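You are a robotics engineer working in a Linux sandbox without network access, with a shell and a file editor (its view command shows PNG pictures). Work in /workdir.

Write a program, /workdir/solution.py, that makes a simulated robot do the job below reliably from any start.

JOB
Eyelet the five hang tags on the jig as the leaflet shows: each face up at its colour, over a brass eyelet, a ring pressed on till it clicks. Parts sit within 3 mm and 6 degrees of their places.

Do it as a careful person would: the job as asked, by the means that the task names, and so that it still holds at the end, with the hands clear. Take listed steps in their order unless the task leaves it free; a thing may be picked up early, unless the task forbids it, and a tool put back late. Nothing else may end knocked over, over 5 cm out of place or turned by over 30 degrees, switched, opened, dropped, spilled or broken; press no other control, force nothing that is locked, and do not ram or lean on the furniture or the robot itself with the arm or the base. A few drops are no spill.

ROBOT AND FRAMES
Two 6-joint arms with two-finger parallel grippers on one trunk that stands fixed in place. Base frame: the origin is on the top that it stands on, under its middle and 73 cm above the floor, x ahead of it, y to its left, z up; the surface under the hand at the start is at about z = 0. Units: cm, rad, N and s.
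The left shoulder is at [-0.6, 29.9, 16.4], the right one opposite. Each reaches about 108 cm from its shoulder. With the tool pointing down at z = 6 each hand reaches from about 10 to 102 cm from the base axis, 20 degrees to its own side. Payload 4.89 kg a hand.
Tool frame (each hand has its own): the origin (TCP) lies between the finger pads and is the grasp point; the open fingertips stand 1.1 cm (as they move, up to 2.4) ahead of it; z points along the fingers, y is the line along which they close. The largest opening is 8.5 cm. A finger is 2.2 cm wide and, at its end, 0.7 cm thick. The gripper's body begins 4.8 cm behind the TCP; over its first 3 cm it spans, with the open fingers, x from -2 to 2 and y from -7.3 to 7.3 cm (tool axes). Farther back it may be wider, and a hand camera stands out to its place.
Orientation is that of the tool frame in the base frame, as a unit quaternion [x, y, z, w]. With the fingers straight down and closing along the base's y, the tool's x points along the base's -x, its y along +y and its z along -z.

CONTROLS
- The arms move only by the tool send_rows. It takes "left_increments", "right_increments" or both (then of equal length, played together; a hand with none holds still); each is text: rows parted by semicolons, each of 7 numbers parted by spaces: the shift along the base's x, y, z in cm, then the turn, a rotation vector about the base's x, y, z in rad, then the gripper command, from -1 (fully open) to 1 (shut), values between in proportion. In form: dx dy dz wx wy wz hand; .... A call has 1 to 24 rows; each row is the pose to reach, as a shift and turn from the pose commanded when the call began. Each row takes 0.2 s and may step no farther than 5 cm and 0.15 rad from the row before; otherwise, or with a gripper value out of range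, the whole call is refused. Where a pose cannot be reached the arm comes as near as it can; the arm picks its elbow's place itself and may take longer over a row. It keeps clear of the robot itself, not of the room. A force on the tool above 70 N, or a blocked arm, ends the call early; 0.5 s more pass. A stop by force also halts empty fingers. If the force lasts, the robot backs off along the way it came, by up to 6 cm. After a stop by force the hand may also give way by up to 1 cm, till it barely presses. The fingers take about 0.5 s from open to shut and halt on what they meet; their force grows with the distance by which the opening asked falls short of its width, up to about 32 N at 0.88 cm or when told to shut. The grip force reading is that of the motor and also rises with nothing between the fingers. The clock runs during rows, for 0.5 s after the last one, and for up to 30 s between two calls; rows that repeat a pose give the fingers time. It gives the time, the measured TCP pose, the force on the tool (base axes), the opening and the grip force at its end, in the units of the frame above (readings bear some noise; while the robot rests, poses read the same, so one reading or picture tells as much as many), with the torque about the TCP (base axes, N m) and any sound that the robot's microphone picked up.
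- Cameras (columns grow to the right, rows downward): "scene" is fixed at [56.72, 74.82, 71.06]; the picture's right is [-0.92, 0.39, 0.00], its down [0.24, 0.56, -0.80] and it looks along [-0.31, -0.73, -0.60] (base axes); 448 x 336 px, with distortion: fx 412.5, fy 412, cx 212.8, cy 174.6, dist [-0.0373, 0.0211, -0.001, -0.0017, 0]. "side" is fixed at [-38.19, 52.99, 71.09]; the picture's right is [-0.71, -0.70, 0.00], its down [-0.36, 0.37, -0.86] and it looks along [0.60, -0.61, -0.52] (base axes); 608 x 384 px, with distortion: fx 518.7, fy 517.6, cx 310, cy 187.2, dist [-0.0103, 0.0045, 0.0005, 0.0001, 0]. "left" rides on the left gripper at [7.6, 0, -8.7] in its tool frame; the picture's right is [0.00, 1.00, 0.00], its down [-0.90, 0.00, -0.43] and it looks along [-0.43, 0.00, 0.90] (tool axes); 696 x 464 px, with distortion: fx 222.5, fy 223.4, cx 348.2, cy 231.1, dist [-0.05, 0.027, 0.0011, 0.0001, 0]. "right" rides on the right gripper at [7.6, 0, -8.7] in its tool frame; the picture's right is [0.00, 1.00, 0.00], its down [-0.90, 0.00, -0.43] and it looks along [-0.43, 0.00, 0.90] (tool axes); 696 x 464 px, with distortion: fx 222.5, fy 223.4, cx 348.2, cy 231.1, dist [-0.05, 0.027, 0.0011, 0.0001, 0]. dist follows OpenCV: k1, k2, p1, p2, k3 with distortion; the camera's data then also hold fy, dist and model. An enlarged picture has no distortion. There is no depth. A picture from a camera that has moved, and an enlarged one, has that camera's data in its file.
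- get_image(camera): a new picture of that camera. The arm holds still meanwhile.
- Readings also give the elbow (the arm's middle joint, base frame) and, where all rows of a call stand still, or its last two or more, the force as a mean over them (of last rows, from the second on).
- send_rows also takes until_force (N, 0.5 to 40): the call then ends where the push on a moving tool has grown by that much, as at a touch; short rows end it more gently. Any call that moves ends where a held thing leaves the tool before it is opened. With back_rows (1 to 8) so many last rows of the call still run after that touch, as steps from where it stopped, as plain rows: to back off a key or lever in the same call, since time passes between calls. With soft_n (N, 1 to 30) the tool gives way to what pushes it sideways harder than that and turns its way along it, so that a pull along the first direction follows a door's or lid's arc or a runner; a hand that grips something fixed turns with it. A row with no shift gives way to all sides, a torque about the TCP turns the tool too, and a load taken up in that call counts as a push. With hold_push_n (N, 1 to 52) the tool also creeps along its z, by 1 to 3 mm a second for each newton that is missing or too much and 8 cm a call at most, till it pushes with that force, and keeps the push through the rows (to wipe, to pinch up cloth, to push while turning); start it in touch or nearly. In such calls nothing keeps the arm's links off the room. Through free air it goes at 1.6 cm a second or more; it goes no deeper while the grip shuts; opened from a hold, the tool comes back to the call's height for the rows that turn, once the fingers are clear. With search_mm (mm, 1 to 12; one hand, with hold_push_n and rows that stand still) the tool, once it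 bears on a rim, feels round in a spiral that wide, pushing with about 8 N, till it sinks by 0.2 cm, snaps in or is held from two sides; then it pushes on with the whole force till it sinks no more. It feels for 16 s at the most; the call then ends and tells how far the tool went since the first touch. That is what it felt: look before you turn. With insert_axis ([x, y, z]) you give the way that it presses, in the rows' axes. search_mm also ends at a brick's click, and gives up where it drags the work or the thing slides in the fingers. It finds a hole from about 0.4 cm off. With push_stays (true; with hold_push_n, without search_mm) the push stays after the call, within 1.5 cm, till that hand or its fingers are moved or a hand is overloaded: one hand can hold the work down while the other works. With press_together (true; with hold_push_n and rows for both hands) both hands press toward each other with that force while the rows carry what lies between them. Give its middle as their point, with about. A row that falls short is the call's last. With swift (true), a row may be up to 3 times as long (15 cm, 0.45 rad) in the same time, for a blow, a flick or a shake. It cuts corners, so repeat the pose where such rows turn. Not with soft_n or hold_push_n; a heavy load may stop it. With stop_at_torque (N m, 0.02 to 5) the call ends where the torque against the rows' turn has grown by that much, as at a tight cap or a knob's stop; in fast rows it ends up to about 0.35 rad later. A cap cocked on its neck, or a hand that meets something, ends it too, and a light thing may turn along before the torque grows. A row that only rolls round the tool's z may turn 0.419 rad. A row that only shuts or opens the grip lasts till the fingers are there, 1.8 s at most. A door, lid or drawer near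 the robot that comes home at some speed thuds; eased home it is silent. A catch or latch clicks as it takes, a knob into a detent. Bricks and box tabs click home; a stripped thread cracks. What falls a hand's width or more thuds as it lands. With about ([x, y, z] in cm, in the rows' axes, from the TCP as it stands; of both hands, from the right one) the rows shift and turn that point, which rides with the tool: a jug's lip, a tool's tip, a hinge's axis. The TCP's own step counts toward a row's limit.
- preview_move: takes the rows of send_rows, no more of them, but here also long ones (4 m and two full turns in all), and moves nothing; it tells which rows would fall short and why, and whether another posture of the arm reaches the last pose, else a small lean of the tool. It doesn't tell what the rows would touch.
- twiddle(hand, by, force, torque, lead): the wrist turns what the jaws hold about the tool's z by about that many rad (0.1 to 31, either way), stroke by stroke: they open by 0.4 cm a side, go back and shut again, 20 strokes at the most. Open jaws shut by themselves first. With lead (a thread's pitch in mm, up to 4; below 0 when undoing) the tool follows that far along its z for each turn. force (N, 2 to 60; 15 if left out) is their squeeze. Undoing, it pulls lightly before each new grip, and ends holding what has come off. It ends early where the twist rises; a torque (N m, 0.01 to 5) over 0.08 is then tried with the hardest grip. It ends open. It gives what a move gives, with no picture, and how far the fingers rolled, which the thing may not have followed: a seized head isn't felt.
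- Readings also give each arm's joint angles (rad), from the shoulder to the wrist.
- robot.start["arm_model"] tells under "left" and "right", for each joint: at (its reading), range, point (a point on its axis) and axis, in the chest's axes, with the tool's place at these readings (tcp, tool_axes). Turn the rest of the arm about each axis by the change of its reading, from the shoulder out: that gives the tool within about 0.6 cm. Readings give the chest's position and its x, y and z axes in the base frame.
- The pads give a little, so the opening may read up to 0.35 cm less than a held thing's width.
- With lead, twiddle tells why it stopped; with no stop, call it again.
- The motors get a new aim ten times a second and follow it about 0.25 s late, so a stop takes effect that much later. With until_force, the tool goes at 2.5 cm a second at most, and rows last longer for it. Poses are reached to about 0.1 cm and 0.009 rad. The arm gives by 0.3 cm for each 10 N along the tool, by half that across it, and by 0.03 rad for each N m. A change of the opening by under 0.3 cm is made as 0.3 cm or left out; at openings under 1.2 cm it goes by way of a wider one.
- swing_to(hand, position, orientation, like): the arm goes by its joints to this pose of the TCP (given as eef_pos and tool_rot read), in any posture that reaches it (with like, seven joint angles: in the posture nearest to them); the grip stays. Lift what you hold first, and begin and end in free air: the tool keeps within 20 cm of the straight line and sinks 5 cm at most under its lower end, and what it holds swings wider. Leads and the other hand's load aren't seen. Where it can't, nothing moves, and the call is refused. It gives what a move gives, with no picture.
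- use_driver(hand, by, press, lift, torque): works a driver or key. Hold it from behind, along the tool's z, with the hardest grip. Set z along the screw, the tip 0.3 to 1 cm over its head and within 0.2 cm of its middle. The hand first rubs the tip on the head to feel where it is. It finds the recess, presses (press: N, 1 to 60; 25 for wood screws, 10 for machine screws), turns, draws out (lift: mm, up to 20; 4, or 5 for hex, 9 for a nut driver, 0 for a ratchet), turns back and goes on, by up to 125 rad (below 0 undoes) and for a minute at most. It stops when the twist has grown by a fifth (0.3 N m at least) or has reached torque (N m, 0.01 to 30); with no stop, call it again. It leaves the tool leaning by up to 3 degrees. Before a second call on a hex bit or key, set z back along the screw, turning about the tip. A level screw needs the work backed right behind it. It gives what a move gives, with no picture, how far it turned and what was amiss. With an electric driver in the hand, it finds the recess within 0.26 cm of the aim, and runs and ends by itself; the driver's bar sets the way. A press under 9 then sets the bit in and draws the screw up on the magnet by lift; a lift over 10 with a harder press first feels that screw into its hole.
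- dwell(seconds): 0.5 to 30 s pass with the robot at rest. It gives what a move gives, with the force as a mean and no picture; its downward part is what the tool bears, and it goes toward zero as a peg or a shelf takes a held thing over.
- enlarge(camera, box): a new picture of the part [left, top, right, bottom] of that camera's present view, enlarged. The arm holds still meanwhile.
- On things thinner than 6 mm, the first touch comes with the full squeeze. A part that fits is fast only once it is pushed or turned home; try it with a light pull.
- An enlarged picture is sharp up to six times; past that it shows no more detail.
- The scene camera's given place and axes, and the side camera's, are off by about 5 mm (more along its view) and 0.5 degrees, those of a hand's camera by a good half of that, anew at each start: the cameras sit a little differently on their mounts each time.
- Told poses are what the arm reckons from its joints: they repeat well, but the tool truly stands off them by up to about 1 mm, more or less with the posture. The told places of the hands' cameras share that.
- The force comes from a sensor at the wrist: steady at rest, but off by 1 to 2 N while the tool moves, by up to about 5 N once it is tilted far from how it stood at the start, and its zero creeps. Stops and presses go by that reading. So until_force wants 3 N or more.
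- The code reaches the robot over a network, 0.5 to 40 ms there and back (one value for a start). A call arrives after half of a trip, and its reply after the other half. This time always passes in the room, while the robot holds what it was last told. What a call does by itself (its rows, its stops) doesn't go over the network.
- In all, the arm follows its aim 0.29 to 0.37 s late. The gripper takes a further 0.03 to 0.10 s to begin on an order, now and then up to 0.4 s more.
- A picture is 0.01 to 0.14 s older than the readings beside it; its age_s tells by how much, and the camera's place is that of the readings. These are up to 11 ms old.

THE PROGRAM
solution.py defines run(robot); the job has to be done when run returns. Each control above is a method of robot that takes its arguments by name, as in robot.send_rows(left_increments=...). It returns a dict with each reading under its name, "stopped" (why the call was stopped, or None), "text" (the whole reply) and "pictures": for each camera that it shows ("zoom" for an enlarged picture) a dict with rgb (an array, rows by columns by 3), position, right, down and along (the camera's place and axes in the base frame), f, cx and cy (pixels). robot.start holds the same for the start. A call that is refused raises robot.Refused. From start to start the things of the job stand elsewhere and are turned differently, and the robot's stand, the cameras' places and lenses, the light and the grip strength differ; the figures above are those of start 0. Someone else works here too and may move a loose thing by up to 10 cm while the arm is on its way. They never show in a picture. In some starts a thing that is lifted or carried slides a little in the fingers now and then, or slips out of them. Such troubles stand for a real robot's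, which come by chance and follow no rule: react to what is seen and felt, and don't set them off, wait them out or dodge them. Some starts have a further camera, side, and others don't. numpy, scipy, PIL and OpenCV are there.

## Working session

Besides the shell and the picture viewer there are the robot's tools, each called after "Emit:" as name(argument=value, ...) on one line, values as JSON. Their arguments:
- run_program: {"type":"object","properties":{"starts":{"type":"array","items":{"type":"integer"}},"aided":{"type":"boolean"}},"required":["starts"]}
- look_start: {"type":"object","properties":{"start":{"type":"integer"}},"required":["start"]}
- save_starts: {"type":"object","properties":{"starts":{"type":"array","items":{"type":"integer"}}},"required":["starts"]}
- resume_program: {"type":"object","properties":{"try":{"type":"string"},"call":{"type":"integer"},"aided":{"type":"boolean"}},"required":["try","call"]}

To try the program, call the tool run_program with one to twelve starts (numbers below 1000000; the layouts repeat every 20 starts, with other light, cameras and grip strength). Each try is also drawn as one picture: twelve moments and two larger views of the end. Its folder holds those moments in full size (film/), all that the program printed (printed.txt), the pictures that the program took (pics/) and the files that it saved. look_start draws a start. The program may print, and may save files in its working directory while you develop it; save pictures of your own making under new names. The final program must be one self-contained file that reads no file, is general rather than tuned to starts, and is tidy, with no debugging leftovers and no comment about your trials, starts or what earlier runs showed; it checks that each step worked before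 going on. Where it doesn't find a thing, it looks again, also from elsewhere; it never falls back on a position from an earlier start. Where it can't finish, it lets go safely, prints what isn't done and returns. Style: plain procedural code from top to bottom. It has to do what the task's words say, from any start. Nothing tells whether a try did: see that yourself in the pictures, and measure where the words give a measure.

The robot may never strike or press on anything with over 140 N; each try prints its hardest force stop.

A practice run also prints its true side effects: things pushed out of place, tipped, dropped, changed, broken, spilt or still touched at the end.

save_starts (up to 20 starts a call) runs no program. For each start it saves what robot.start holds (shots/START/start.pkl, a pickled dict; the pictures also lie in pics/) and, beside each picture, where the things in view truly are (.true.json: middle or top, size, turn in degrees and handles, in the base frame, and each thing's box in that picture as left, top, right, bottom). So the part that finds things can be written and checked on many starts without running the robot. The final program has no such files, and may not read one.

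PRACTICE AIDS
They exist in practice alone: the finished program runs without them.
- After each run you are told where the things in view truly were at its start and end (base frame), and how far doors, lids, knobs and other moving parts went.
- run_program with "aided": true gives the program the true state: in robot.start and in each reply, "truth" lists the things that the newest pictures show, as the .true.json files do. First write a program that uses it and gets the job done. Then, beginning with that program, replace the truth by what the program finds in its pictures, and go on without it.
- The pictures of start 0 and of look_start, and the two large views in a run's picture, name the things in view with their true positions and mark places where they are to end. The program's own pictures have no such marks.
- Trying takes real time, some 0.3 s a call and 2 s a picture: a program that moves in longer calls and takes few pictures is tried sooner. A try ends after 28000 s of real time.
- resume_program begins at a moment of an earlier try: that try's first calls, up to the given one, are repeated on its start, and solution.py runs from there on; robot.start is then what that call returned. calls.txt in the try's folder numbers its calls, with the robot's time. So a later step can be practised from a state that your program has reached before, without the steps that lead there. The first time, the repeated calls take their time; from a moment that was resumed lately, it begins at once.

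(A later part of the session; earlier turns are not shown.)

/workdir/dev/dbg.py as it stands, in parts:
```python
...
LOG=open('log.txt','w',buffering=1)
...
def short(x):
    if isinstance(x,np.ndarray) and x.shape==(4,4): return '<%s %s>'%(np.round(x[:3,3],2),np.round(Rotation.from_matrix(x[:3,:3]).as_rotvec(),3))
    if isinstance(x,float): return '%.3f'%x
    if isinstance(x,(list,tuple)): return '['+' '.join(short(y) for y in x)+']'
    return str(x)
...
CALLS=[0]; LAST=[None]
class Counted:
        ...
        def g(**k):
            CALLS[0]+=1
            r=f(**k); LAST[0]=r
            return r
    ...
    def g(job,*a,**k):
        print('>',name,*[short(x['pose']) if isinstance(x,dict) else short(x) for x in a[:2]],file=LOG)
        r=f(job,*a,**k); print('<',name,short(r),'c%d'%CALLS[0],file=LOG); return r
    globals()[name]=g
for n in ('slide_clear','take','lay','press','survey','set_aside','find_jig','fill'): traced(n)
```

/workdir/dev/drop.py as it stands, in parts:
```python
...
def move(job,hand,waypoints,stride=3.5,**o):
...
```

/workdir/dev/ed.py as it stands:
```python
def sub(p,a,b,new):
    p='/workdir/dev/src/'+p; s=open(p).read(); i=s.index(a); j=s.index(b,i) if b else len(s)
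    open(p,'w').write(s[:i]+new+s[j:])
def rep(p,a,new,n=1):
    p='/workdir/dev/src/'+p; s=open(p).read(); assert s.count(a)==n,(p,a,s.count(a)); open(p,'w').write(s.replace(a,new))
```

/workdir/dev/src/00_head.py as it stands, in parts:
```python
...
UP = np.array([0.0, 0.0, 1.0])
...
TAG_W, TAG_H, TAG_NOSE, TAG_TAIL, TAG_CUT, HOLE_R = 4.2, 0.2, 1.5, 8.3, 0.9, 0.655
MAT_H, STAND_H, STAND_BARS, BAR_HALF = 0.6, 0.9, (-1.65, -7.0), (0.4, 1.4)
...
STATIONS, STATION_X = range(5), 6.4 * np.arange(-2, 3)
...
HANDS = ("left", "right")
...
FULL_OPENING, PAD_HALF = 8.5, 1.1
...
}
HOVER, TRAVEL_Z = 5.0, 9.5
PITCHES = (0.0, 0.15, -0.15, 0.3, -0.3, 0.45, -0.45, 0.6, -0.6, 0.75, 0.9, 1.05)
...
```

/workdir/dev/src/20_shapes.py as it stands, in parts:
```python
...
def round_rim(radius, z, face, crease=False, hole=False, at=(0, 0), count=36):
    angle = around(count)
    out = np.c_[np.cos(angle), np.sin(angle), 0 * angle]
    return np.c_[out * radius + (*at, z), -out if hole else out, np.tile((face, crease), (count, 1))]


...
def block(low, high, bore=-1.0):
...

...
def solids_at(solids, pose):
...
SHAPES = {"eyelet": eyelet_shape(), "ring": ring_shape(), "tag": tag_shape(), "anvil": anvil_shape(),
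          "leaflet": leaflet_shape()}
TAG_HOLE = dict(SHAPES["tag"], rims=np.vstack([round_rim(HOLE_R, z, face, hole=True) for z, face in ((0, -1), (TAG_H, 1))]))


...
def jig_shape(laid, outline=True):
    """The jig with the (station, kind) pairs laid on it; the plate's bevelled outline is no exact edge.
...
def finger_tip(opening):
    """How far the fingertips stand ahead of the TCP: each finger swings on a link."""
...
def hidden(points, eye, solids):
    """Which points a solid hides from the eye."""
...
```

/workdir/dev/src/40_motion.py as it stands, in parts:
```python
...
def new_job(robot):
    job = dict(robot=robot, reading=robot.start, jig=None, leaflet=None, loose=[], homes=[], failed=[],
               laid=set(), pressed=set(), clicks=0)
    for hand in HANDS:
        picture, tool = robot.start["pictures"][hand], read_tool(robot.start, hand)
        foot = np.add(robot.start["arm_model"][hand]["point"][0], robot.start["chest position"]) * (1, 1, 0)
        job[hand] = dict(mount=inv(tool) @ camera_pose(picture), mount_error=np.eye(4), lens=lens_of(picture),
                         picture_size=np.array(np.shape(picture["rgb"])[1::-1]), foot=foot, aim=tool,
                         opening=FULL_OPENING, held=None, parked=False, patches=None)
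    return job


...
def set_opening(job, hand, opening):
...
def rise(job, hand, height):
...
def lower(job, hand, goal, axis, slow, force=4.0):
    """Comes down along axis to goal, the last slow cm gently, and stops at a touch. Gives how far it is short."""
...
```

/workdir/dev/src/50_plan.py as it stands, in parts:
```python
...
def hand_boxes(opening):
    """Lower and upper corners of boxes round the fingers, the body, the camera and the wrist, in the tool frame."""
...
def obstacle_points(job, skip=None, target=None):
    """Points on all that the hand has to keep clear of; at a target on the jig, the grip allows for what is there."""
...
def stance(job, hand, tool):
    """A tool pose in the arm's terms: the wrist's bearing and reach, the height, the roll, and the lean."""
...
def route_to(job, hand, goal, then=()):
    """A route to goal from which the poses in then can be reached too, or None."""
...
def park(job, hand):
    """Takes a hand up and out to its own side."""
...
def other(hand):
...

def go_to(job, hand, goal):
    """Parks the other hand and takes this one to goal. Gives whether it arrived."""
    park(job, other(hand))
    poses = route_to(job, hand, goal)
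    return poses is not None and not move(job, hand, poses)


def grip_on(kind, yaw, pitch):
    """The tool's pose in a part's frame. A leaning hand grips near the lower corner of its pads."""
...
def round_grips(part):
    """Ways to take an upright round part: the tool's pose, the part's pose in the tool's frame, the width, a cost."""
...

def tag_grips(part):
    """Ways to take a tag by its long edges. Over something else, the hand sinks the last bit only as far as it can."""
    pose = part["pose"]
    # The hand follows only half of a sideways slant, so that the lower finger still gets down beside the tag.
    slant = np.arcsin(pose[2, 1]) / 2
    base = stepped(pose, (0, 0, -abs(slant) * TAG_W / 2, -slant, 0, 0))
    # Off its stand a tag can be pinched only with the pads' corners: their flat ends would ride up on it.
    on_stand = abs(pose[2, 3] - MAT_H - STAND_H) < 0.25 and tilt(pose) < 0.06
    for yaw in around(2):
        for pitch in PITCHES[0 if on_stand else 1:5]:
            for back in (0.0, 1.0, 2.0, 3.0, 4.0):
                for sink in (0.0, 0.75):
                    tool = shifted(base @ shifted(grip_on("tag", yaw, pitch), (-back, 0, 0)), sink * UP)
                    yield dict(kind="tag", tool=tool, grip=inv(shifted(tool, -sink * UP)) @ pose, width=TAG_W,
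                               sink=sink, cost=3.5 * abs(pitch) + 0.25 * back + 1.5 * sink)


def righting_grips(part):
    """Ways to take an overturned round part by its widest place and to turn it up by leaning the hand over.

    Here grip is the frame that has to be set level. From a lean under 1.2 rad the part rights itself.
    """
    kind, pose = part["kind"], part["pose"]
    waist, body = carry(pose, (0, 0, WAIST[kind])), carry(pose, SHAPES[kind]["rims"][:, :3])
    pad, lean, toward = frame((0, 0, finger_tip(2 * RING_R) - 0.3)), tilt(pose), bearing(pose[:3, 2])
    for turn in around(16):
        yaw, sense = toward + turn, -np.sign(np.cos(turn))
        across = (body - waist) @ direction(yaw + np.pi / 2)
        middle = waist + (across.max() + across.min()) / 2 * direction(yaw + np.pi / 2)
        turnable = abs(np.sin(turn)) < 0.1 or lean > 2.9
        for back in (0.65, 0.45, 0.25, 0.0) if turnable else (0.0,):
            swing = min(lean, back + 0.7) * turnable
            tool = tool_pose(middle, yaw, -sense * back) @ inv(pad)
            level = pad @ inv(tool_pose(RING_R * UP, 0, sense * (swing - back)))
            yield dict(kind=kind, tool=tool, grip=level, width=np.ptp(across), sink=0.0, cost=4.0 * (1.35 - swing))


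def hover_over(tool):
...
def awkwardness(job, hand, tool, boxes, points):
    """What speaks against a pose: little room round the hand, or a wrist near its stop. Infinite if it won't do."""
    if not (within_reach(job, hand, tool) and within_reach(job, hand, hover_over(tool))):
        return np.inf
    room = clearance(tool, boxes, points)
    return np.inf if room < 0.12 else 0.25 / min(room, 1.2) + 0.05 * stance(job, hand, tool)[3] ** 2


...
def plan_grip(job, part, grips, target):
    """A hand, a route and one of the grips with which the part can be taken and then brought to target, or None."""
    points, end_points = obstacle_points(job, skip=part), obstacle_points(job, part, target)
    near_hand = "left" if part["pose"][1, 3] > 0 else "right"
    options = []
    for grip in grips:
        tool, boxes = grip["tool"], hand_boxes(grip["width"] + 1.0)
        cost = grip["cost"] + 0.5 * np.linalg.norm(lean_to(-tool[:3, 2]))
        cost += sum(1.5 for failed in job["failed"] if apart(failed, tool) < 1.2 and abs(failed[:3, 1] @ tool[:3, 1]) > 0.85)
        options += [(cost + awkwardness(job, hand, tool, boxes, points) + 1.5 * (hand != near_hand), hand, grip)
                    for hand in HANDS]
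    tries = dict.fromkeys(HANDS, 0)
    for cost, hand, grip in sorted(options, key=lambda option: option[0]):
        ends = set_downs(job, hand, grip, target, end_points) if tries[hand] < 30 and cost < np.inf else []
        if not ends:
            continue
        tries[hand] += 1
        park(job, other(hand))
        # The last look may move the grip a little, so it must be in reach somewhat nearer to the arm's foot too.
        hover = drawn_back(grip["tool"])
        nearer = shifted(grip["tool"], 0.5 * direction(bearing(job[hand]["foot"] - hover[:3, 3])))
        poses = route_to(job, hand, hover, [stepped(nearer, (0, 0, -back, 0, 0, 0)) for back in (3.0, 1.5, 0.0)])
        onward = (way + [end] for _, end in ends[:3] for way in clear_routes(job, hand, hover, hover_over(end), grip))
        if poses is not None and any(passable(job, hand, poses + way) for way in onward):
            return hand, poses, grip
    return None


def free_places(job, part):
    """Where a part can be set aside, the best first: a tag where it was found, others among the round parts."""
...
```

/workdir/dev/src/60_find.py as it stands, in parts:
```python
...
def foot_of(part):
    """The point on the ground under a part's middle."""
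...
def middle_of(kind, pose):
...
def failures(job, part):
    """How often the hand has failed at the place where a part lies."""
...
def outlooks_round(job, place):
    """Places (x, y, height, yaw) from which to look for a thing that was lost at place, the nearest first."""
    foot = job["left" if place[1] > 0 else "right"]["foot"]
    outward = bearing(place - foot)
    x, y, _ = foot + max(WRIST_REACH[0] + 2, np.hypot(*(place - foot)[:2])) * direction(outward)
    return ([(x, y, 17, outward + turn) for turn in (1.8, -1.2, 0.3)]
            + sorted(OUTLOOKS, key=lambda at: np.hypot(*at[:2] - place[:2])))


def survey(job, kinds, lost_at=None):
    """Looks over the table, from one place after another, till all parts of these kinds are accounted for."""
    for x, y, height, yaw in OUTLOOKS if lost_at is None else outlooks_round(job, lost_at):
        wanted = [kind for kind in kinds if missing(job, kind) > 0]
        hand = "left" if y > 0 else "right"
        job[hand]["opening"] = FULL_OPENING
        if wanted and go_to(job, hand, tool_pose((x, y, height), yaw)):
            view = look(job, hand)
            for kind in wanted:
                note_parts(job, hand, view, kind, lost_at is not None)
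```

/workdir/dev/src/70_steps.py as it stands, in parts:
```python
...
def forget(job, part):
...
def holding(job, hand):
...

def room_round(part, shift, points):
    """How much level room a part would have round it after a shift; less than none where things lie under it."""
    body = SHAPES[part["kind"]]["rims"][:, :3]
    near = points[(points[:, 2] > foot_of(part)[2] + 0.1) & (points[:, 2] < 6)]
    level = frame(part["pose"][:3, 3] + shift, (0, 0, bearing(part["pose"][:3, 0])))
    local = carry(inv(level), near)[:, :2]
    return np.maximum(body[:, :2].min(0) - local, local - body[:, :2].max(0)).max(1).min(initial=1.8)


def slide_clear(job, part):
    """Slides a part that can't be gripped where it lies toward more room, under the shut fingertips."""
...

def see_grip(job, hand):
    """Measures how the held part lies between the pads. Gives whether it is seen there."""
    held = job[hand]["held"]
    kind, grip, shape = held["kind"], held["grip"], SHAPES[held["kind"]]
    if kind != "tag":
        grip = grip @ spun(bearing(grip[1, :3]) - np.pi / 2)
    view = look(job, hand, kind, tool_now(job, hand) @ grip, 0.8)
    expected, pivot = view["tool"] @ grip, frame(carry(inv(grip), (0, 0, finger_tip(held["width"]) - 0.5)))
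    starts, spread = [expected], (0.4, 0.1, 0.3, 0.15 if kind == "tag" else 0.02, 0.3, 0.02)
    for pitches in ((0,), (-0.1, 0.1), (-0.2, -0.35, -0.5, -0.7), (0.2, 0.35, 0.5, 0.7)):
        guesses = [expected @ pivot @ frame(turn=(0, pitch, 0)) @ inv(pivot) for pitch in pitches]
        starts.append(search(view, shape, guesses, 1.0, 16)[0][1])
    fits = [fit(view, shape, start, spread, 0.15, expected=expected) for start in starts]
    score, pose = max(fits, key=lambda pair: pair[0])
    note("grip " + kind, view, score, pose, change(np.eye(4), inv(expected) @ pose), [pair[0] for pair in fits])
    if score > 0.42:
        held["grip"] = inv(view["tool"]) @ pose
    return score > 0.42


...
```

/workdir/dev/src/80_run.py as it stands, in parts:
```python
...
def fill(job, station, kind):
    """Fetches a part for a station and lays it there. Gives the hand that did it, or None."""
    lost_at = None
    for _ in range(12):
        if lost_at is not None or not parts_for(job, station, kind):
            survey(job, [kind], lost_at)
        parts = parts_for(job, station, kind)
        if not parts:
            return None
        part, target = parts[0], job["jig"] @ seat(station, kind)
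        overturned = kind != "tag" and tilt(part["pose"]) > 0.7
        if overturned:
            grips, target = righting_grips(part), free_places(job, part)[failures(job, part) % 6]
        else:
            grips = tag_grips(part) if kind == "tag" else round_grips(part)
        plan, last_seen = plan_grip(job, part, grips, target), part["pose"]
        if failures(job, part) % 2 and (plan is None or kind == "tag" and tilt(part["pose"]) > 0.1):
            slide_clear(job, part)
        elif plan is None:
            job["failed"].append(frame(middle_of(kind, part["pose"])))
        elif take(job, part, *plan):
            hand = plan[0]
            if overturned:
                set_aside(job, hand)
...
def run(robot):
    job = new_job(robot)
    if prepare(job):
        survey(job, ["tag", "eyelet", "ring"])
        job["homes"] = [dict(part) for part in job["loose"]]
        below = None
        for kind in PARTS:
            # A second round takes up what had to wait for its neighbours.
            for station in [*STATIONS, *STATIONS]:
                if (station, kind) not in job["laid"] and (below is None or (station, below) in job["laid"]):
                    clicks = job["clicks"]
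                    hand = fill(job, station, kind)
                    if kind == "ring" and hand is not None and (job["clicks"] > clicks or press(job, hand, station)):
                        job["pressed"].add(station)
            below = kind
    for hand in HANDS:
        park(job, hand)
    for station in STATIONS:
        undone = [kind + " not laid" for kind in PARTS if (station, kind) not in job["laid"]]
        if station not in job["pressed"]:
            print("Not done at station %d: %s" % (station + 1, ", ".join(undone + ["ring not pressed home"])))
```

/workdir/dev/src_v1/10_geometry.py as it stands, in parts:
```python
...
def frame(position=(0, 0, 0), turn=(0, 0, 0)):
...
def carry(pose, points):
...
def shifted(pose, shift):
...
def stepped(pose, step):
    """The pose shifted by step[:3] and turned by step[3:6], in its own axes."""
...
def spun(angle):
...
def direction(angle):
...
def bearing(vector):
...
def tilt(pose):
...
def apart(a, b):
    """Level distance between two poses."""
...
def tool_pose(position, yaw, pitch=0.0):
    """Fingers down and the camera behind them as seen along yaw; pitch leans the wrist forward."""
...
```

```bash
cd /workdir; cp -r dev/src dev/src_v2; cat > /tmp/e1.py <<'EOF'
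exec(open('/workdir/dev/ed.py').read())
sub('50_plan.py','def tag_grips(part):','def righting_grips','''def headroom(job, part, tools, opening):
    """How far the hand has to stay above each tool pose for its fingertips to clear what lies round a part."""
    solids = solids_at(jig_shape(job["laid"])["solids"], job["jig"])
    for each in job["loose"]:
        solids += solids_at(SHAPES[each["kind"]]["solids"], each["pose"]) if each is not part else []
    for home in job["homes"]:
        solids += solids_at(STAND, home["pose"]) if home["kind"] == "tag" else []
    corners = [(x, side * (opening / 2 + y), finger_tip(opening))
               for x in (-PAD_HALF, 0, PAD_HALF) for side in (-1, 1) for y in (-0.2, 0.9)]
    lifts = np.arange(0, 0.8, 0.04)
    points = np.array([carry(tool, corners) for tool in tools])[:, None] + lifts[:, None, None] * UP
    blocked = hidden(points.reshape(-1, 3), 1e4 * UP, solids).reshape(points.shape[:3])
    blocked |= points[..., 2] < min(MAT_H, foot_of(part)[2])
    return 0.04 * blocked.any(2).sum(1)


def tag_grips(job, part):
    """Ways to take a tag by its long edges. Over something else, the hand sinks the last bit only as far as it can."""
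    pose, ways = part["pose"], []
    slant = np.arcsin(pose[2, 1])
    # The hand may follow a sideways slant only in part, so that the lower finger still gets down beside the tag.
    for skew in {0.0, np.clip(slant / 2, -0.1, 0.1), np.clip(slant, -0.2, 0.2)} if abs(slant) > 0.04 else (0.0,):
        base = stepped(pose, (0, 0, -abs(skew) * TAG_W / 2, -skew, 0, 0))
        ways += [(base @ shifted(grip_on("tag", yaw, pitch), (-back, 0, 0)), pitch, 0.25 * back + 3 * abs(skew))
                 for yaw in around(2) for pitch in PITCHES[:5] for back in range(5)]
    for (tool, pitch, cost), lift in zip(ways, headroom(job, part, [way[0] for way in ways], TAG_W + 0.8)):
        # A shallow pinch holds only with the pads' corners: their flat ends would ride up on the tag.
        if lift < (0.62 if pitch else 0.15):
            sink = lift + 0.2 * (lift > 0)
            yield dict(kind="tag", tool=shifted(tool, sink * UP), grip=inv(tool) @ pose, width=TAG_W, sink=sink,
                       cost=cost + 3.5 * abs(pitch) + 4 * lift)


''')
rep('20_shapes.py','''TAG_HOLE = dict(SHAPES["tag"], rims=np.vstack([round_rim(HOLE_R, z, face, hole=True) for z, face in ((0, -1), (TAG_H, 1))]))
''','''TAG_HOLE = dict(SHAPES["tag"], rims=SHAPES["tag"]["rims"][-72:])
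STAND = [block((x - BAR_HALF[0], -BAR_HALF[1], -STAND_H), (x + BAR_HALF[0], BAR_HALF[1], 0)) for x in STAND_BARS]
''')
sub('70_steps.py','def room_round','def see_grip','''def crowding(part, shift, points):
    """How much would lie under and close round a part after a shift; what would bar its way counts most."""
    body = SHAPES[part["kind"]]["rims"][:, :3]
    level = frame(part["pose"][:3, 3] + shift, (0, 0, bearing(part["pose"][:3, 0])))
    local = carry(inv(level), points)[:, :2]
    gaps = np.maximum(body[:, :2].min(0) - local, local - body[:, :2].max(0)).max(1)
    barring = (points[:, 2] > carry(level, (0, 0, 0.3))[2]) & (points[:, 2] < 6) & (gaps < 0)
    return np.clip(1.5 - gaps, 0, 1.5).sum() + 5 * barring.sum()


def pushes(job, part):
    """Ways to push a part along by its edge, with the fingers' sides: (cost, hand, first pose, last pose)."""
    kind, points, boxes = part["kind"], obstacle_points(job, skip=part), hand_boxes(PUSH_OPENING)
    middle = middle_of(kind, part["pose"])
    body = carry(part["pose"], SHAPES[kind]["rims"][:, :3]) - middle
    for angle in bearing(part["pose"][:3, 0]) + around(4 if kind == "tag" else 12):
        way = direction(angle)
        rear = (body @ way).min()
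        edge = body[(body @ way < rear + 0.3) & (np.abs(body @ np.cross(UP, way)) < 1.3), 2] + middle[2]
        start = np.r_[(middle + (rear - PAD_HALF - 0.4) * way)[:2], edge.min() - 0.3 + finger_tip(PUSH_OPENING)]
        lifts = headroom(job, part, [tool_pose(start + step * way, angle) for step in np.arange(0, 4.1, 0.5)], PUSH_OPENING)
        for steps in (9, 6, 4):
            lift, length = lifts[:steps].max(), 0.5 * (steps - 1)
            for yaw in (angle, angle + np.pi) if lift < 0.42 else ():
                tool = tool_pose(start + lift * UP, yaw)
                cost = 0.01 * crowding(part, length * way, points) + lift - 0.3 * length
                cost += sum(1.0 for failed in job["failed"] if apart(failed, tool) < 2.0)
                for hand in HANDS:
                    yield (cost + awkwardness(job, hand, shifted(tool, 0.3 * UP), boxes, points), hand, tool,
                           shifted(tool, length * way))


def push_clear(job, part):
    """Pushes a part that can't be gripped where it lies toward more room."""
    options = sorted((option for option in pushes(job, part) if option[0] < np.inf), key=lambda option: option[0])
    job["failed"].append(frame(middle_of(part["kind"], part["pose"])))
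    for _, hand, first, last in options[:12]:
        park(job, other(hand))
        poses = route_to(job, hand, hover_over(first), [first, last])
        if poses is not None:
            job[hand]["opening"] = PUSH_OPENING
            if not move(job, hand, poses):
                lift = max(0.0, lower(job, hand, first, UP, 2.0, 3.0)) + 0.03
                move(job, hand, [shifted(first, lift * UP), shifted(last, lift * UP)], stride=0.3, until_force=5.0)
                rise(job, hand, HOVER)
                forget(job, part)
            job["failed"].append(first)
            return


''')
rep('00_head.py','HOVER, TRAVEL_Z = 5.0, 9.5','HOVER, TRAVEL_Z, PUSH_OPENING = 5.0, 9.5, 0.0')
EOF
python3 /tmp/e1.py; grep -n "failures(" dev/src/*.py
```

```text
dev/src/60_find.py:277:def failures(job, part):
dev/src/80_run.py:27:            grips, target = righting_grips(part), free_places(job, part)[failures(job, part) % 6]
dev/src/80_run.py:31:        if failures(job, part) % 2 and (plan is None or kind == "tag" and tilt(part["pose"]) > 0.1):
dev/src/80_run.py:54:    return sorted(parts, key=lambda part: failures(job, part))
```

```bash
cd /workdir; cat > /tmp/e2.py <<'EOF'
exec(open('/workdir/dev/ed.py').read())
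rep('00_head.py','HOVER, TRAVEL_Z, PUSH_OPENING = 5.0, 9.5, 0.0','HOVER, TRAVEL_Z = 5.0, 9.5')
sub('70_steps.py','def pushes','def see_grip','''def pushes(job, part):
    """Ways to push a part along by its edge, with the shut fingertips: (cost, hand, first pose, last pose)."""
    kind, points, boxes = part["kind"], obstacle_points(job, skip=part), hand_boxes(0.0)
    middle = middle_of(kind, part["pose"])
    body = carry(part["pose"], SHAPES[kind]["rims"][:, :3]) - middle
    for angle in bearing(part["pose"][:3, 0]) + around(4 if kind == "tag" else 12):
        way = direction(angle)
        line = body[np.abs(body @ np.cross(UP, way)) < 0.9]
        rear = (line @ way).min()
        height = line[line @ way < rear + 0.3, 2].min() - 0.3 + finger_tip(0)
        path = [tool_pose(middle + (rear - PAD_HALF - 0.4 + run) * way + height * UP, angle) for run in 0.5 * np.arange(9)]
        lifts = np.maximum.accumulate(headroom(job, part, path, 0.0))
        for run, lift in ((0.5 * index, lifts[index]) for index in (3, 5, 8) if lifts[index] < 0.42):
            cost = 0.01 * crowding(part, run * way, points) + lift - 0.3 * run
            cost += sum(1.0 for earlier in job["pushed"] if apart(earlier, path[0]) < 2.0)
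            for first in (shifted(path[0], lift * UP) @ spun(turn) for turn in around(2)):
                for hand in HANDS:
                    room = awkwardness(job, hand, shifted(first, 0.3 * UP), boxes, points)
                    yield cost + room, hand, first, shifted(first, run * way)


def push_clear(job, part):
    """Pushes a part that can't be gripped where it lies toward more room."""
    options = sorted((option for option in pushes(job, part) if option[0] < np.inf), key=lambda option: option[0])
    job["failed"].append(frame(middle_of(part["kind"], part["pose"])))
    note("pushes", None, [(option[0], option[1], option[2][:3, 3], option[3][:3, 3] - option[2][:3, 3]) for option in options[:6]])
    for _, hand, first, last in options[:12]:
        park(job, other(hand))
        job[hand]["opening"] = 0.0
        poses = route_to(job, hand, hover_over(first), [first, last])
        if poses is not None:
            job["pushed"].append(first)
            if not move(job, hand, poses):
                lift = max(0.0, lower(job, hand, first, UP, 2.0, 3.0)) + 0.03
                move(job, hand, [shifted(first, lift * UP), shifted(last, lift * UP)], stride=0.3, until_force=5.0)
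                rise(job, hand, HOVER)
                forget(job, part)
            return


''')
rep('40_motion.py','homes=[], failed=[],','homes=[], failed=[], pushed=[],')
rep('80_run.py','''        if overturned:
            grips, target = righting_grips(part), free_places(job, part)[failures(job, part) % 6]
        else:
            grips = tag_grips(part) if kind == "tag" else round_grips(part)
''','''        setbacks = failures(job, part)
        if overturned:
            grips, target = righting_grips(part), free_places(job, part)[setbacks % 6]
        else:
            grips = tag_grips(job, part) if kind == "tag" else round_grips(part)
''')
rep('80_run.py','''        if failures(job, part) % 2 and (plan is None or kind == "tag" and tilt(part["pose"]) > 0.1):
            slide_clear(job, part)
''','''        if setbacks % 3 == 2 or setbacks and plan is None:
            push_clear(job, part)
''')
rep('80_run.py','for _ in range(12):','for _ in range(14):')
rep('80_run.py','''            # A second round takes up what had to wait for its neighbours.
            for station in [*STATIONS, *STATIONS]:''','''            # Further rounds take up what had to wait for its neighbours.
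            for station in list(STATIONS) * 3:''')
EOF
python3 /tmp/e2.py
sed -i "s/'slide_clear'/'push_clear'/" dev/dbg.py dev/story.py
cat >> dev/dbg.py <<'EOF'
_survey=survey
def survey(job,kinds,lost_at=None):
    _survey(job,kinds,lost_at)
    pickle.dump({k:v for k,v in job.items() if k not in('robot','reading')},open('job%04d.pkl'%CALLS[0],'wb'))
_close_on=close_on
def close_on(job,hand,part,grip,tool):
    print('grip plan',part['kind'],'cost %.2f sink %.2f'%(grip['cost'],grip['sink']),'part in tool',short(grip['grip']),file=LOG)
    return _close_on(job,hand,part,grip,tool)
EOF
cat > dev/drop2.py <<'EOF'


# ---- practice only: drops tags on purpose among the stands; rings are left out
import random
DROP=dict(count={})
_fill=fill
def fill(job,station,kind):
    return None if kind=='ring' else _fill(job,station,kind)
_lay=lay
def lay(job,hand,station):
    held=job[hand]['held']
    if held['kind']=='tag' and holding(job,hand):
        rng=DROP.setdefault('rng',random.Random(int(1e4*job['jig'][0,3])))
        n=DROP['count'].get(station,0); DROP['count'][station]=n+1
        if n<(2,2,2,1,1)[station]:
            near=[p['pose'] for p in job['loose'] if p['kind']=='tag'] if rng.random()<0.6 else []
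            near=near or [h['pose'] for h in job['homes'] if h['kind']=='tag']
            for _ in range(30):
                at=middle_of('tag',rng.choice(near))+(rng.uniform(-3.5,3.5),rng.uniform(-3.5,3.5),0)
                pose=frame((at[0],at[1],7.5),(0,0,rng.uniform(-1.2,0.6)))@frame((3.4,0,0))
                if go_to(job,hand,pose@inv(held['grip'])): break
            if holding(job,hand):
                print('   c%d t%.1f DROPPED row 0'%(CALLS[0],job['reading']['t']),np.round(at,1),file=LOG)
                set_opening(job,hand,held['width']+0.8)
            job[hand]['held']=None
            return False
    return _lay(job,hand,station)
EOF
bash dev/build.sh dev/dbg.py dev/drop2.py
cat > /tmp/t.py <<'EOF'
exec(open('/workdir/dev/lib.py').read())
def note(*a): pass
jig=frame((27,0,2.2),(0,0,0.3))
homes=[dict(kind='tag',pose=frame((x,y,1.5)),station=i) for i,(x,y) in enumerate([(27.2,28.4),(40.1,20.9),(27.1,35.5),(27.1,21),(40.1,28.2)])]
job=dict(jig=jig,leaflet=frame((50,0,0.6)),laid={(i,'eyelet') for i in range(5)},homes=homes,loose=[dict(h) for h in homes],failed=[],pushed=[],left=dict(foot=np.array([6.,42,0])),right=dict(foot=np.array([6.,-42,0])))
for name,i,pose in (('home',0,homes[0]['pose']),('on tag',0,frame((28,21.53,1.72),(-.02,-.014,-1.017))),('rolled',1,frame((36.97,19.35,1.58),(-.466,-.155,.632))),('mat',1,frame((42.3,14,0.56),(0,0,-.5)))):
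    job['loose']=[dict(h) for h in homes]; part=job['loose'][i]; part['pose']=pose
    t=time.time(); G=sorted(tag_grips(job,part),key=lambda g:g['cost']); t1=time.time()
    print(name,len(G),'%.2fs'%(t1-t),[(round(g['cost'],2),round(g['sink'],2)) for g in G[:8]])
    P=sorted(pushes(job,part),key=lambda o:o[0]); print('  pushes %.2fs'%(time.time()-t1),len(P))
    seen=set()
    for c,h,a,b in P:
        k=tuple(np.round(b[:3,3]-a[:3,3],1))
        if k not in seen and c<np.inf: seen.add(k); print('    %.2f'%c,h,a[:3,3]-(0,0,finger_tip(0)),k)
EOF
python3 /tmp/t.py
```

```text
1707 solution.py
home 50 0.09s [(np.float64(0.0), np.float64(0.0)), (np.float64(0.0), np.float64(0.0)), (np.float64(0.25), np.float64(0.0)), (np.float64(0.25), np.float64(0.0)), (np.float64(0.5), np.float64(0.0)), (np.float64(0.5), np.float64(0.0)), (np.float64(0.52), np.float64(0.0)), (np.float64(0.52), np.float64(0.0))]
  pushes 0.10s 48
    -0.05 left [30.2  28.4   1.52] (np.float64(-4.0), np.float64(0.0), np.float64(0.0))
    0.23 left [30.2 28.4  1.2] (np.float64(-2.5), np.float64(0.0), np.float64(0.0))
    0.42 right [23.8 24.8  1.2] (np.float64(0.0), np.float64(2.5), np.float64(0.0))
    0.43 right [23.8 24.8  1.2] (np.float64(0.0), np.float64(1.5), np.float64(0.0))
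    0.46 right [23.8 24.8  1.2] (np.float64(0.0), np.float64(4.0), np.float64(0.0))
    0.53 left [30.2 28.4  1.2] (np.float64(-1.5), np.float64(0.0), np.float64(0.0))
on tag 40 0.09s [(np.float64(1.52), np.float64(0.0)), (np.float64(1.52), np.float64(0.0)), (np.float64(1.64), np.float64(0.48)), (np.float64(1.64), np.float64(0.48)), (np.float64(1.68), np.float64(0.24)), (np.float64(1.68), np.float64(0.24)), (np.float64(1.81), np.float64(0.52)), (np.float64(1.81), np.float64(0.52))]
  pushes 0.11s 48
    0.57 left [29.58  18.98   1.723] (np.float64(-2.1), np.float64(3.4), np.float64(0.0))
    0.69 right [23.148 22.531  1.715] (np.float64(3.4), np.float64(2.1), np.float64(0.0))
    0.84 right [29.273 26.319  1.713] (np.float64(-3.4), np.float64(-2.1), np.float64(0.0))
    1.12 right [29.273 26.319  1.313] (np.float64(-2.1), np.float64(-1.3), np.float64(0.0))
    1.23 right [23.148 22.531  1.715] (np.float64(2.1), np.float64(1.3), np.float64(0.0))
    1.31 left [29.58  18.98   1.723] (np.float64(-1.3), np.float64(2.1), np.float64(0.0))
    1.48 right [29.273 26.319  1.313] (np.float64(-1.3), np.float64(-0.8), np.float64(0.0))
    1.87 right [23.148 22.531  1.715] (np.float64(1.3), np.float64(0.8), np.float64(0.0))
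    1.93 left [29.58  18.98   1.723] (np.float64(-0.8), np.float64(1.3), np.float64(0.0))
rolled 0 0.26s []
  pushes 0.09s 24
    -0.68 right [29.08  13.535  0.797] (np.float64(3.2), np.float64(2.4), np.float64(0.0))
    -0.24 left [36.271 14.621  2.256] (np.float64(-2.4), np.float64(3.2), np.float64(0.0))
    -0.24 right [29.08  13.535  0.797] (np.float64(2.0), np.float64(1.5), np.float64(0.0))
    -0.14 left [36.271 14.621  2.256] (np.float64(-1.5), np.float64(2.0), np.float64(0.0))
    0.06 right [29.08  13.535  0.797] (np.float64(1.2), np.float64(0.9), np.float64(0.0))
    0.09 left [36.271 14.621  2.256] (np.float64(-0.9), np.float64(1.2), np.float64(0.0))
mat 34 0.08s [(np.float64(1.96), np.float64(0.56)), (np.float64(1.96), np.float64(0.56)), (np.float64(1.96), np.float64(0.56)), (np.float64(1.96), np.float64(0.56)), (np.float64(2.22), np.float64(0.56)), (np.float64(2.22), np.float64(0.56)), (np.float64(2.22), np.float64(0.56)), (np.float64(2.22), np.float64(0.56))]
  pushes 0.09s 36
    0.07 right [41.042 18.789  0.58 ] (np.float64(-1.9), np.float64(-3.5), np.float64(0.0))
    0.09 left [44.933 12.562  0.58 ] (np.float64(-2.2), np.float64(1.2), np.float64(0.0))
    0.11 left [44.933 12.562  0.58 ] (np.float64(-3.5), np.float64(1.9), np.float64(0.0))
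    0.13 right [41.042 18.789  0.58 ] (np.float64(-1.2), np.float64(-2.2), np.float64(0.0))
    0.14 left [44.933 12.562  0.58 ] (np.float64(-1.3), np.float64(0.7), np.float64(0.0))
    0.17 right [41.042 18.789  0.58 ] (np.float64(-0.7), np.float64(-1.3), np.float64(0.0))
    0.43 right [37.59  12.471  0.58 ] (np.float64(1.9), np.float64(3.5), np.float64(0.0))
    0.49 right [37.59  12.471  0.58 ] (np.float64(1.2), np.float64(2.2), np.float64(0.0))
    0.52 right [37.59  12.471  0.58 ] (np.float64(0.7), np.float64(1.3), np.float64(0.0))
```

```bash
cd /workdir; cat > /tmp/e3.py <<'EOF'
exec(open('/workdir/dev/ed.py').read())
rep('50_plan.py','''    return np.inf if room < 0.12 else 0.25 / min(room, 1.2) + 0.05 * stance(job, hand, tool)[3] ** 2
''','''    far_side = hand != hand_near(tool[:3, 3])
    return np.inf if room < 0.12 else 0.25 / min(room, 1.2) + 0.05 * stance(job, hand, tool)[3] ** 2 + 1.5 * far_side
''')
rep('50_plan.py','''    """What speaks against a pose: little room round the hand, or a wrist near its stop. Infinite if it won't do."""''',
'''    """What speaks against a pose: little room, a wrist near its stop, the far side. Infinite if it won't do."""''')
rep('50_plan.py','''    near_hand = "left" if part["pose"][1, 3] > 0 else "right"
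''','')
rep('50_plan.py','''        options += [(cost + awkwardness(job, hand, tool, boxes, points) + 1.5 * (hand != near_hand), hand, grip)
                    for hand in HANDS]
''','''        options += [(cost + awkwardness(job, hand, tool, boxes, points), hand, grip) for hand in HANDS]
''')
rep('50_plan.py','''def go_to(job, hand, goal):''','''def hand_near(place):
    return "left" if place[1] > 0 else "right"


def go_to(job, hand, goal):''')
rep('60_find.py','''job["left" if place[1] > 0 else "right"]["foot"]''','''job[hand_near(place)]["foot"]''')
rep('60_find.py','''hand = "left" if y > 0 else "right"''','''hand = hand_near((x, y))''')
EOF
python3 /tmp/e3.py; grep -n "awkwardness\|set_downs" dev/src/*.py
```

```text
dev/src/50_plan.py:229:def awkwardness(job, hand, tool, boxes, points):
dev/src/50_plan.py:238:def set_downs(job, hand, load, target, points):
dev/src/50_plan.py:239:    """Tool poses that bring a load to target: (awkwardness, pose), the best first."""
dev/src/50_plan.py:242:    rated = [(awkwardness(job, hand, tool, boxes, points), tool) for tool in tools]
dev/src/50_plan.py:254:        options += [(cost + awkwardness(job, hand, tool, boxes, points), hand, grip) for hand in HANDS]
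dev/src/50_plan.py:257:        ends = set_downs(job, hand, grip, target, end_points) if tries[hand] < 30 and cost < np.inf else []
dev/src/70_steps.py:81:                    room = awkwardness(job, hand, shifted(first, 0.3 * UP), boxes, points)
dev/src/70_steps.py:186:    tools = [tool for _, tool in set_downs(job, hand, job[hand]["held"], target, obstacle_points(job, target=target))]
dev/src/70_steps.py:238:        options = set_downs(job, each, as_if, turned_like(target, spun(yaw)), points)
dev/src/70_steps.py:262:    tools = (tool for place in free_places(job, held) for _, tool in set_downs(job, hand, held, place, points)[:5])
```

```bash
cd /workdir; cat > /tmp/e4.py <<'EOF'
exec(open('/workdir/dev/ed.py').read())
rep('50_plan.py','''    far_side = hand != hand_near(tool[:3, 3])
''','')
rep('50_plan.py',''' ** 2 + 1.5 * far_side
''',''' ** 2
''')
rep('50_plan.py','''little room, a wrist near its stop, the far side. Infinite''','''little room round the hand, or a wrist near its stop. Infinite''')
rep('50_plan.py','''        options += [(cost + awkwardness(job, hand, tool, boxes, points), hand, grip) for hand in HANDS]
''','''        options += [(cost + awkwardness(job, hand, tool, boxes, points) + 1.5 * (hand != near), hand, grip)
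                    for hand in HANDS]
''')
rep('50_plan.py','''    options = []
    for grip in grips:''','''    near, options = hand_near(part["pose"][:3, 3]), []
    for grip in grips:''')
rep('70_steps.py','yield cost + room, hand,','yield cost + room + 1.5 * (hand != hand_near(middle)), hand,')
EOF
python3 /tmp/e4.py; bash dev/build.sh dev/dbg.py dev/drop2.py
```

```text
1710 solution.py
```

Emit:
run_program(starts=[206,209,212])

```text
start 206: the program ran to its end; ended at 550 s after 420 calls; force stops 0; side effects: none; picture: runs/022_start206/film.png
truly, at the start (base frame, cm): eyelet jig middle [24.6, -1.0, 2.3], turned -90.0 degrees; brass eyelet middle [15.4, -22.5, 1.1], turned 86.0 degrees; red hang tag middle [23.8, 28.2, 1.6], turned -87.0 degrees; brass eyelet middle [3.7, -22.2, 0.6], turned 167.0 degrees; yellow hang tag middle [36.8, 21.0, 1.6], turned -92.0 degrees; brass eyelet middle [16.3, -34.6, 1.2], turned 119.0 degrees; green hang tag middle [23.8, 35.4, 1.6], turned -88.0 degrees; brass eyelet middle [26.3, -22.5, 1.2], turned -90.0 degrees; blue hang tag middle [23.8, 21.0, 1.6], turned -93.0 degrees; brass eyelet middle [26.3, -28.0, 1.2], turned -90.0 degrees; white hang tag middle [36.8, 28.2, 1.6], turned -89.0 degrees; black snap ring middle [32.3, -22.5, 1.1], turned -90.0 degrees; black snap ring middle [31.4, -28.8, 1.1], turned -73.0 degrees; black snap ring middle [31.8, -37.6, 1.1], turned -10.0 degrees; black snap ring middle [40.4, -20.5, 1.1], turned -123.0 degrees; black snap ring middle [38.1, -31.6, 1.1], turned 170.0 degrees
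truly, at the end (base frame, cm): eyelet jig middle [24.6, -1.0, 2.3], turned -90.0 degrees; brass eyelet middle [28.4, 11.8, 3.6], turned 64.0 degrees; red hang tag middle [24.9, 11.9, 3.3], turned -90.0 degrees; brass eyelet middle [28.4, -1.0, 3.6], turned 144.0 degrees; yellow hang tag middle [39.0, 30.3, 1.4], turned -126.0 degrees; brass eyelet middle [28.4, 5.4, 3.6], turned 142.0 degrees; green hang tag middle [25.0, -1.0, 3.3], turned -90.0 degrees; brass eyelet middle [28.4, -7.4, 3.6], turned -67.0 degrees; blue hang tag middle [24.9, -7.4, 3.3], turned -90.0 degrees; brass eyelet middle [28.4, -13.8, 3.6], turned -68.0 degrees; white hang tag middle [33.7, 25.6, 1.4], turned -55.0 degrees; black snap ring middle [32.3, -22.5, 1.1], turned -90.0 degrees; black snap ring middle [31.4, -28.8, 1.1], turned -73.0 degrees; black snap ring middle [31.8, -37.6, 1.1], turned -10.0 degrees; black snap ring middle [40.4, -20.5, 1.1], turned -123.0 degrees; black snap ring middle [38.1, -31.6, 1.1], turned 170.0 degrees
Not done at station 1: ring not laid, ring not pressed home
Not done at station 2: tag not laid, ring not laid, ring not pressed home
Not done at station 3: ring not laid, ring not pressed home
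Not done at station 4: ring not laid, ring not pressed home
Not done at station 5: tag not laid, ring not laid, ring not pressed home

start 209: the program ran to its end; ended at 1104 s after 699 calls; force stops 0; side effects: none; picture: runs/022_start209/film.png
truly, at the start (base frame, cm): eyelet jig middle [27.3, -11.0, 2.1], turned -26.0 degrees; brass eyelet middle [25.7, -34.1, 1.2], turned -93.0 degrees; red hang tag middle [28.8, 18.2, 1.6], turned -87.0 degrees; brass eyelet middle [21.4, -38.5, 1.2], turned -98.0 degrees; yellow hang tag middle [41.8, 11.0, 1.6], turned -92.0 degrees; brass eyelet middle [22.7, -56.8, 0.6], turned -57.0 degrees; green hang tag middle [28.8, 25.4, 1.6], turned -88.0 degrees; brass eyelet middle [31.3, -32.5, 1.2], turned -90.0 degrees; blue hang tag middle [28.8, 11.0, 1.6], turned -93.0 degrees; brass eyelet middle [32.2, -41.1, 1.2], turned 65.0 degrees; white hang tag middle [41.8, 18.2, 1.6], turned -89.0 degrees; black snap ring middle [37.3, -32.5, 1.1], turned -90.0 degrees; black snap ring middle [37.3, -38.0, 1.1], turned -90.0 degrees; black snap ring middle [35.1, -46.6, 1.1], turned 89.0 degrees; black snap ring middle [41.5, -29.4, 1.1], turned -146.0 degrees; black snap ring middle [43.7, -36.8, 1.1], turned -163.0 degrees
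truly, at the end (base frame, cm): eyelet jig middle [27.3, -11.0, 2.1], turned -26.0 degrees; brass eyelet middle [34.7, -10.4, 3.6], turned -50.0 degrees; red hang tag middle [16.0, -5.0, 3.0], turned -27.0 degrees; brass eyelet middle [17.5, -1.9, 3.4], turned -34.0 degrees; yellow hang tag middle [21.7, -7.7, 3.2], turned -25.0 degrees; brass eyelet middle [29.0, -7.6, 3.5], turned 66.0 degrees; green hang tag middle [27.5, -10.6, 3.2], turned -26.0 degrees; brass eyelet middle [40.5, -13.2, 3.6], turned -71.0 degrees; blue hang tag middle [20.4, -3.7, 2.6], turned -26.0 degrees; brass eyelet middle [23.2, -4.7, 3.4], turned 129.0 degrees; white hang tag middle [39.0, -16.3, 3.3], turned -26.0 degrees; black snap ring middle [37.3, -32.5, 1.1], turned -90.0 degrees; black snap ring middle [37.3, -38.0, 1.1], turned -90.0 degrees; black snap ring middle [35.1, -46.6, 1.1], turned 89.0 degrees; black snap ring middle [41.5, -29.4, 1.1], turned -146.0 degrees; black snap ring middle [43.7, -36.8, 1.1], turned -163.0 degrees
Not done at station 1: ring not laid, ring not pressed home
Not done at station 2: ring not laid, ring not pressed home
Not done at station 3: ring not laid, ring not pressed home
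Not done at station 4: tag not laid, ring not laid, ring not pressed home
Not done at station 5: ring not laid, ring not pressed home

start 212: the program ran to its end; ended at 881 s after 629 calls; force stops 0; side effects: none; picture: runs/022_start212/film.png
truly, at the start (base frame, cm): eyelet jig middle [26.9, 1.8, 2.1], turned 148.0 degrees; brass eyelet middle [14.0, -23.0, 0.6], turned 35.0 degrees; red hang tag middle [28.8, 33.2, 1.6], turned -87.0 degrees; brass eyelet middle [21.5, -23.5, 1.2], turned -106.0 degrees; yellow hang tag middle [41.8, 26.0, 1.6], turned -92.0 degrees; brass eyelet middle [22.0, -32.5, 1.2], turned 92.0 degrees; green hang tag middle [28.8, 40.4, 1.6], turned -88.0 degrees; brass eyelet middle [31.3, -17.5, 1.2], turned -90.0 degrees; blue hang tag middle [28.8, 26.0, 1.6], turned -93.0 degrees; brass eyelet middle [31.3, -23.0, 1.2], turned -90.0 degrees; white hang tag middle [41.8, 33.2, 1.6], turned -89.0 degrees; black snap ring middle [37.3, -17.5, 1.1], turned -90.0 degrees; black snap ring middle [37.0, -28.4, 1.1], turned 7.0 degrees; black snap ring middle [34.6, -35.4, 1.1], turned -94.0 degrees; black snap ring middle [42.8, -17.5, 1.1], turned -90.0 degrees; black snap ring middle [42.0, -29.0, 1.1], turned 64.0 degrees
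truly, at the end (base frame, cm): eyelet jig middle [26.9, 1.8, 2.1], turned 148.0 degrees; brass eyelet middle [35.8, -8.1, 3.6], turned 57.0 degrees; red hang tag middle [37.6, -5.2, 3.3], turned 148.0 degrees; brass eyelet middle [14.0, 5.3, 3.3], turned -69.0 degrees; yellow hang tag middle [32.1, -1.8, 3.2], turned 148.0 degrees; brass eyelet middle [24.9, -1.4, 3.5], turned 127.0 degrees; green hang tag middle [26.7, 1.5, 3.2], turned 148.0 degrees; brass eyelet middle [30.4, -4.8, 3.5], turned -77.0 degrees; blue hang tag middle [21.2, 4.8, 3.1], turned 148.0 degrees; brass eyelet middle [19.4, 2.0, 3.4], turned -54.0 degrees; white hang tag middle [15.9, 8.3, 3.0], turned 149.0 degrees; black snap ring middle [37.3, -17.5, 1.1], turned -90.0 degrees; black snap ring middle [37.0, -28.4, 1.1], turned 7.0 degrees; black snap ring middle [34.6, -35.4, 1.1], turned -94.0 degrees; black snap ring middle [42.8, -17.5, 1.1], turned -90.0 degrees; black snap ring middle [42.0, -29.0, 1.1], turned 64.0 degrees
Not done at station 1: ring not laid, ring not pressed home
Not done at station 2: ring not laid, ring not pressed home
Not done at station 3: ring not laid, ring not pressed home
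Not done at station 4: ring not laid, ring not pressed home
Not done at station 5: ring not laid, ring not pressed home
```

```bash
cd /workdir; for s in 206 209 212; do echo; echo == $s; python3 dev/story.py 022_start$s tag | cut -c1-2500; done
```

```text
== 206

== 209

== 212Traceback (most recent call last):
  File "/workdir/dev/story.py", line 26, in <module>
    elif w[0] in('grip','seated','seat') and float(w[3])<0.6: out.append('%s!%s=%s'%(w[0],w[2],w[3][1:4]))
                                             ~~~~~^^^^^^
ValueError: could not convert string to float: 'cost'
Traceback (most recent call last):
  File "/workdir/dev/story.py", line 26, in <module>
    elif w[0] in('grip','seated','seat') and float(w[3])<0.6: out.append('%s!%s=%s'%(w[0],w[2],w[3][1:4]))
                                             ~~~~~^^^^^^
ValueError: could not convert string to float: 'cost'
Traceback (most recent call last):
  File "/workdir/dev/story.py", line 26, in <module>
    elif w[0] in('grip','seated','seat') and float(w[3])<0.6: out.append('%s!%s=%s'%(w[0],w[2],w[3][1:4]))
                                             ~~~~~^^^^^^
ValueError: could not convert string to float: 'cost'
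```

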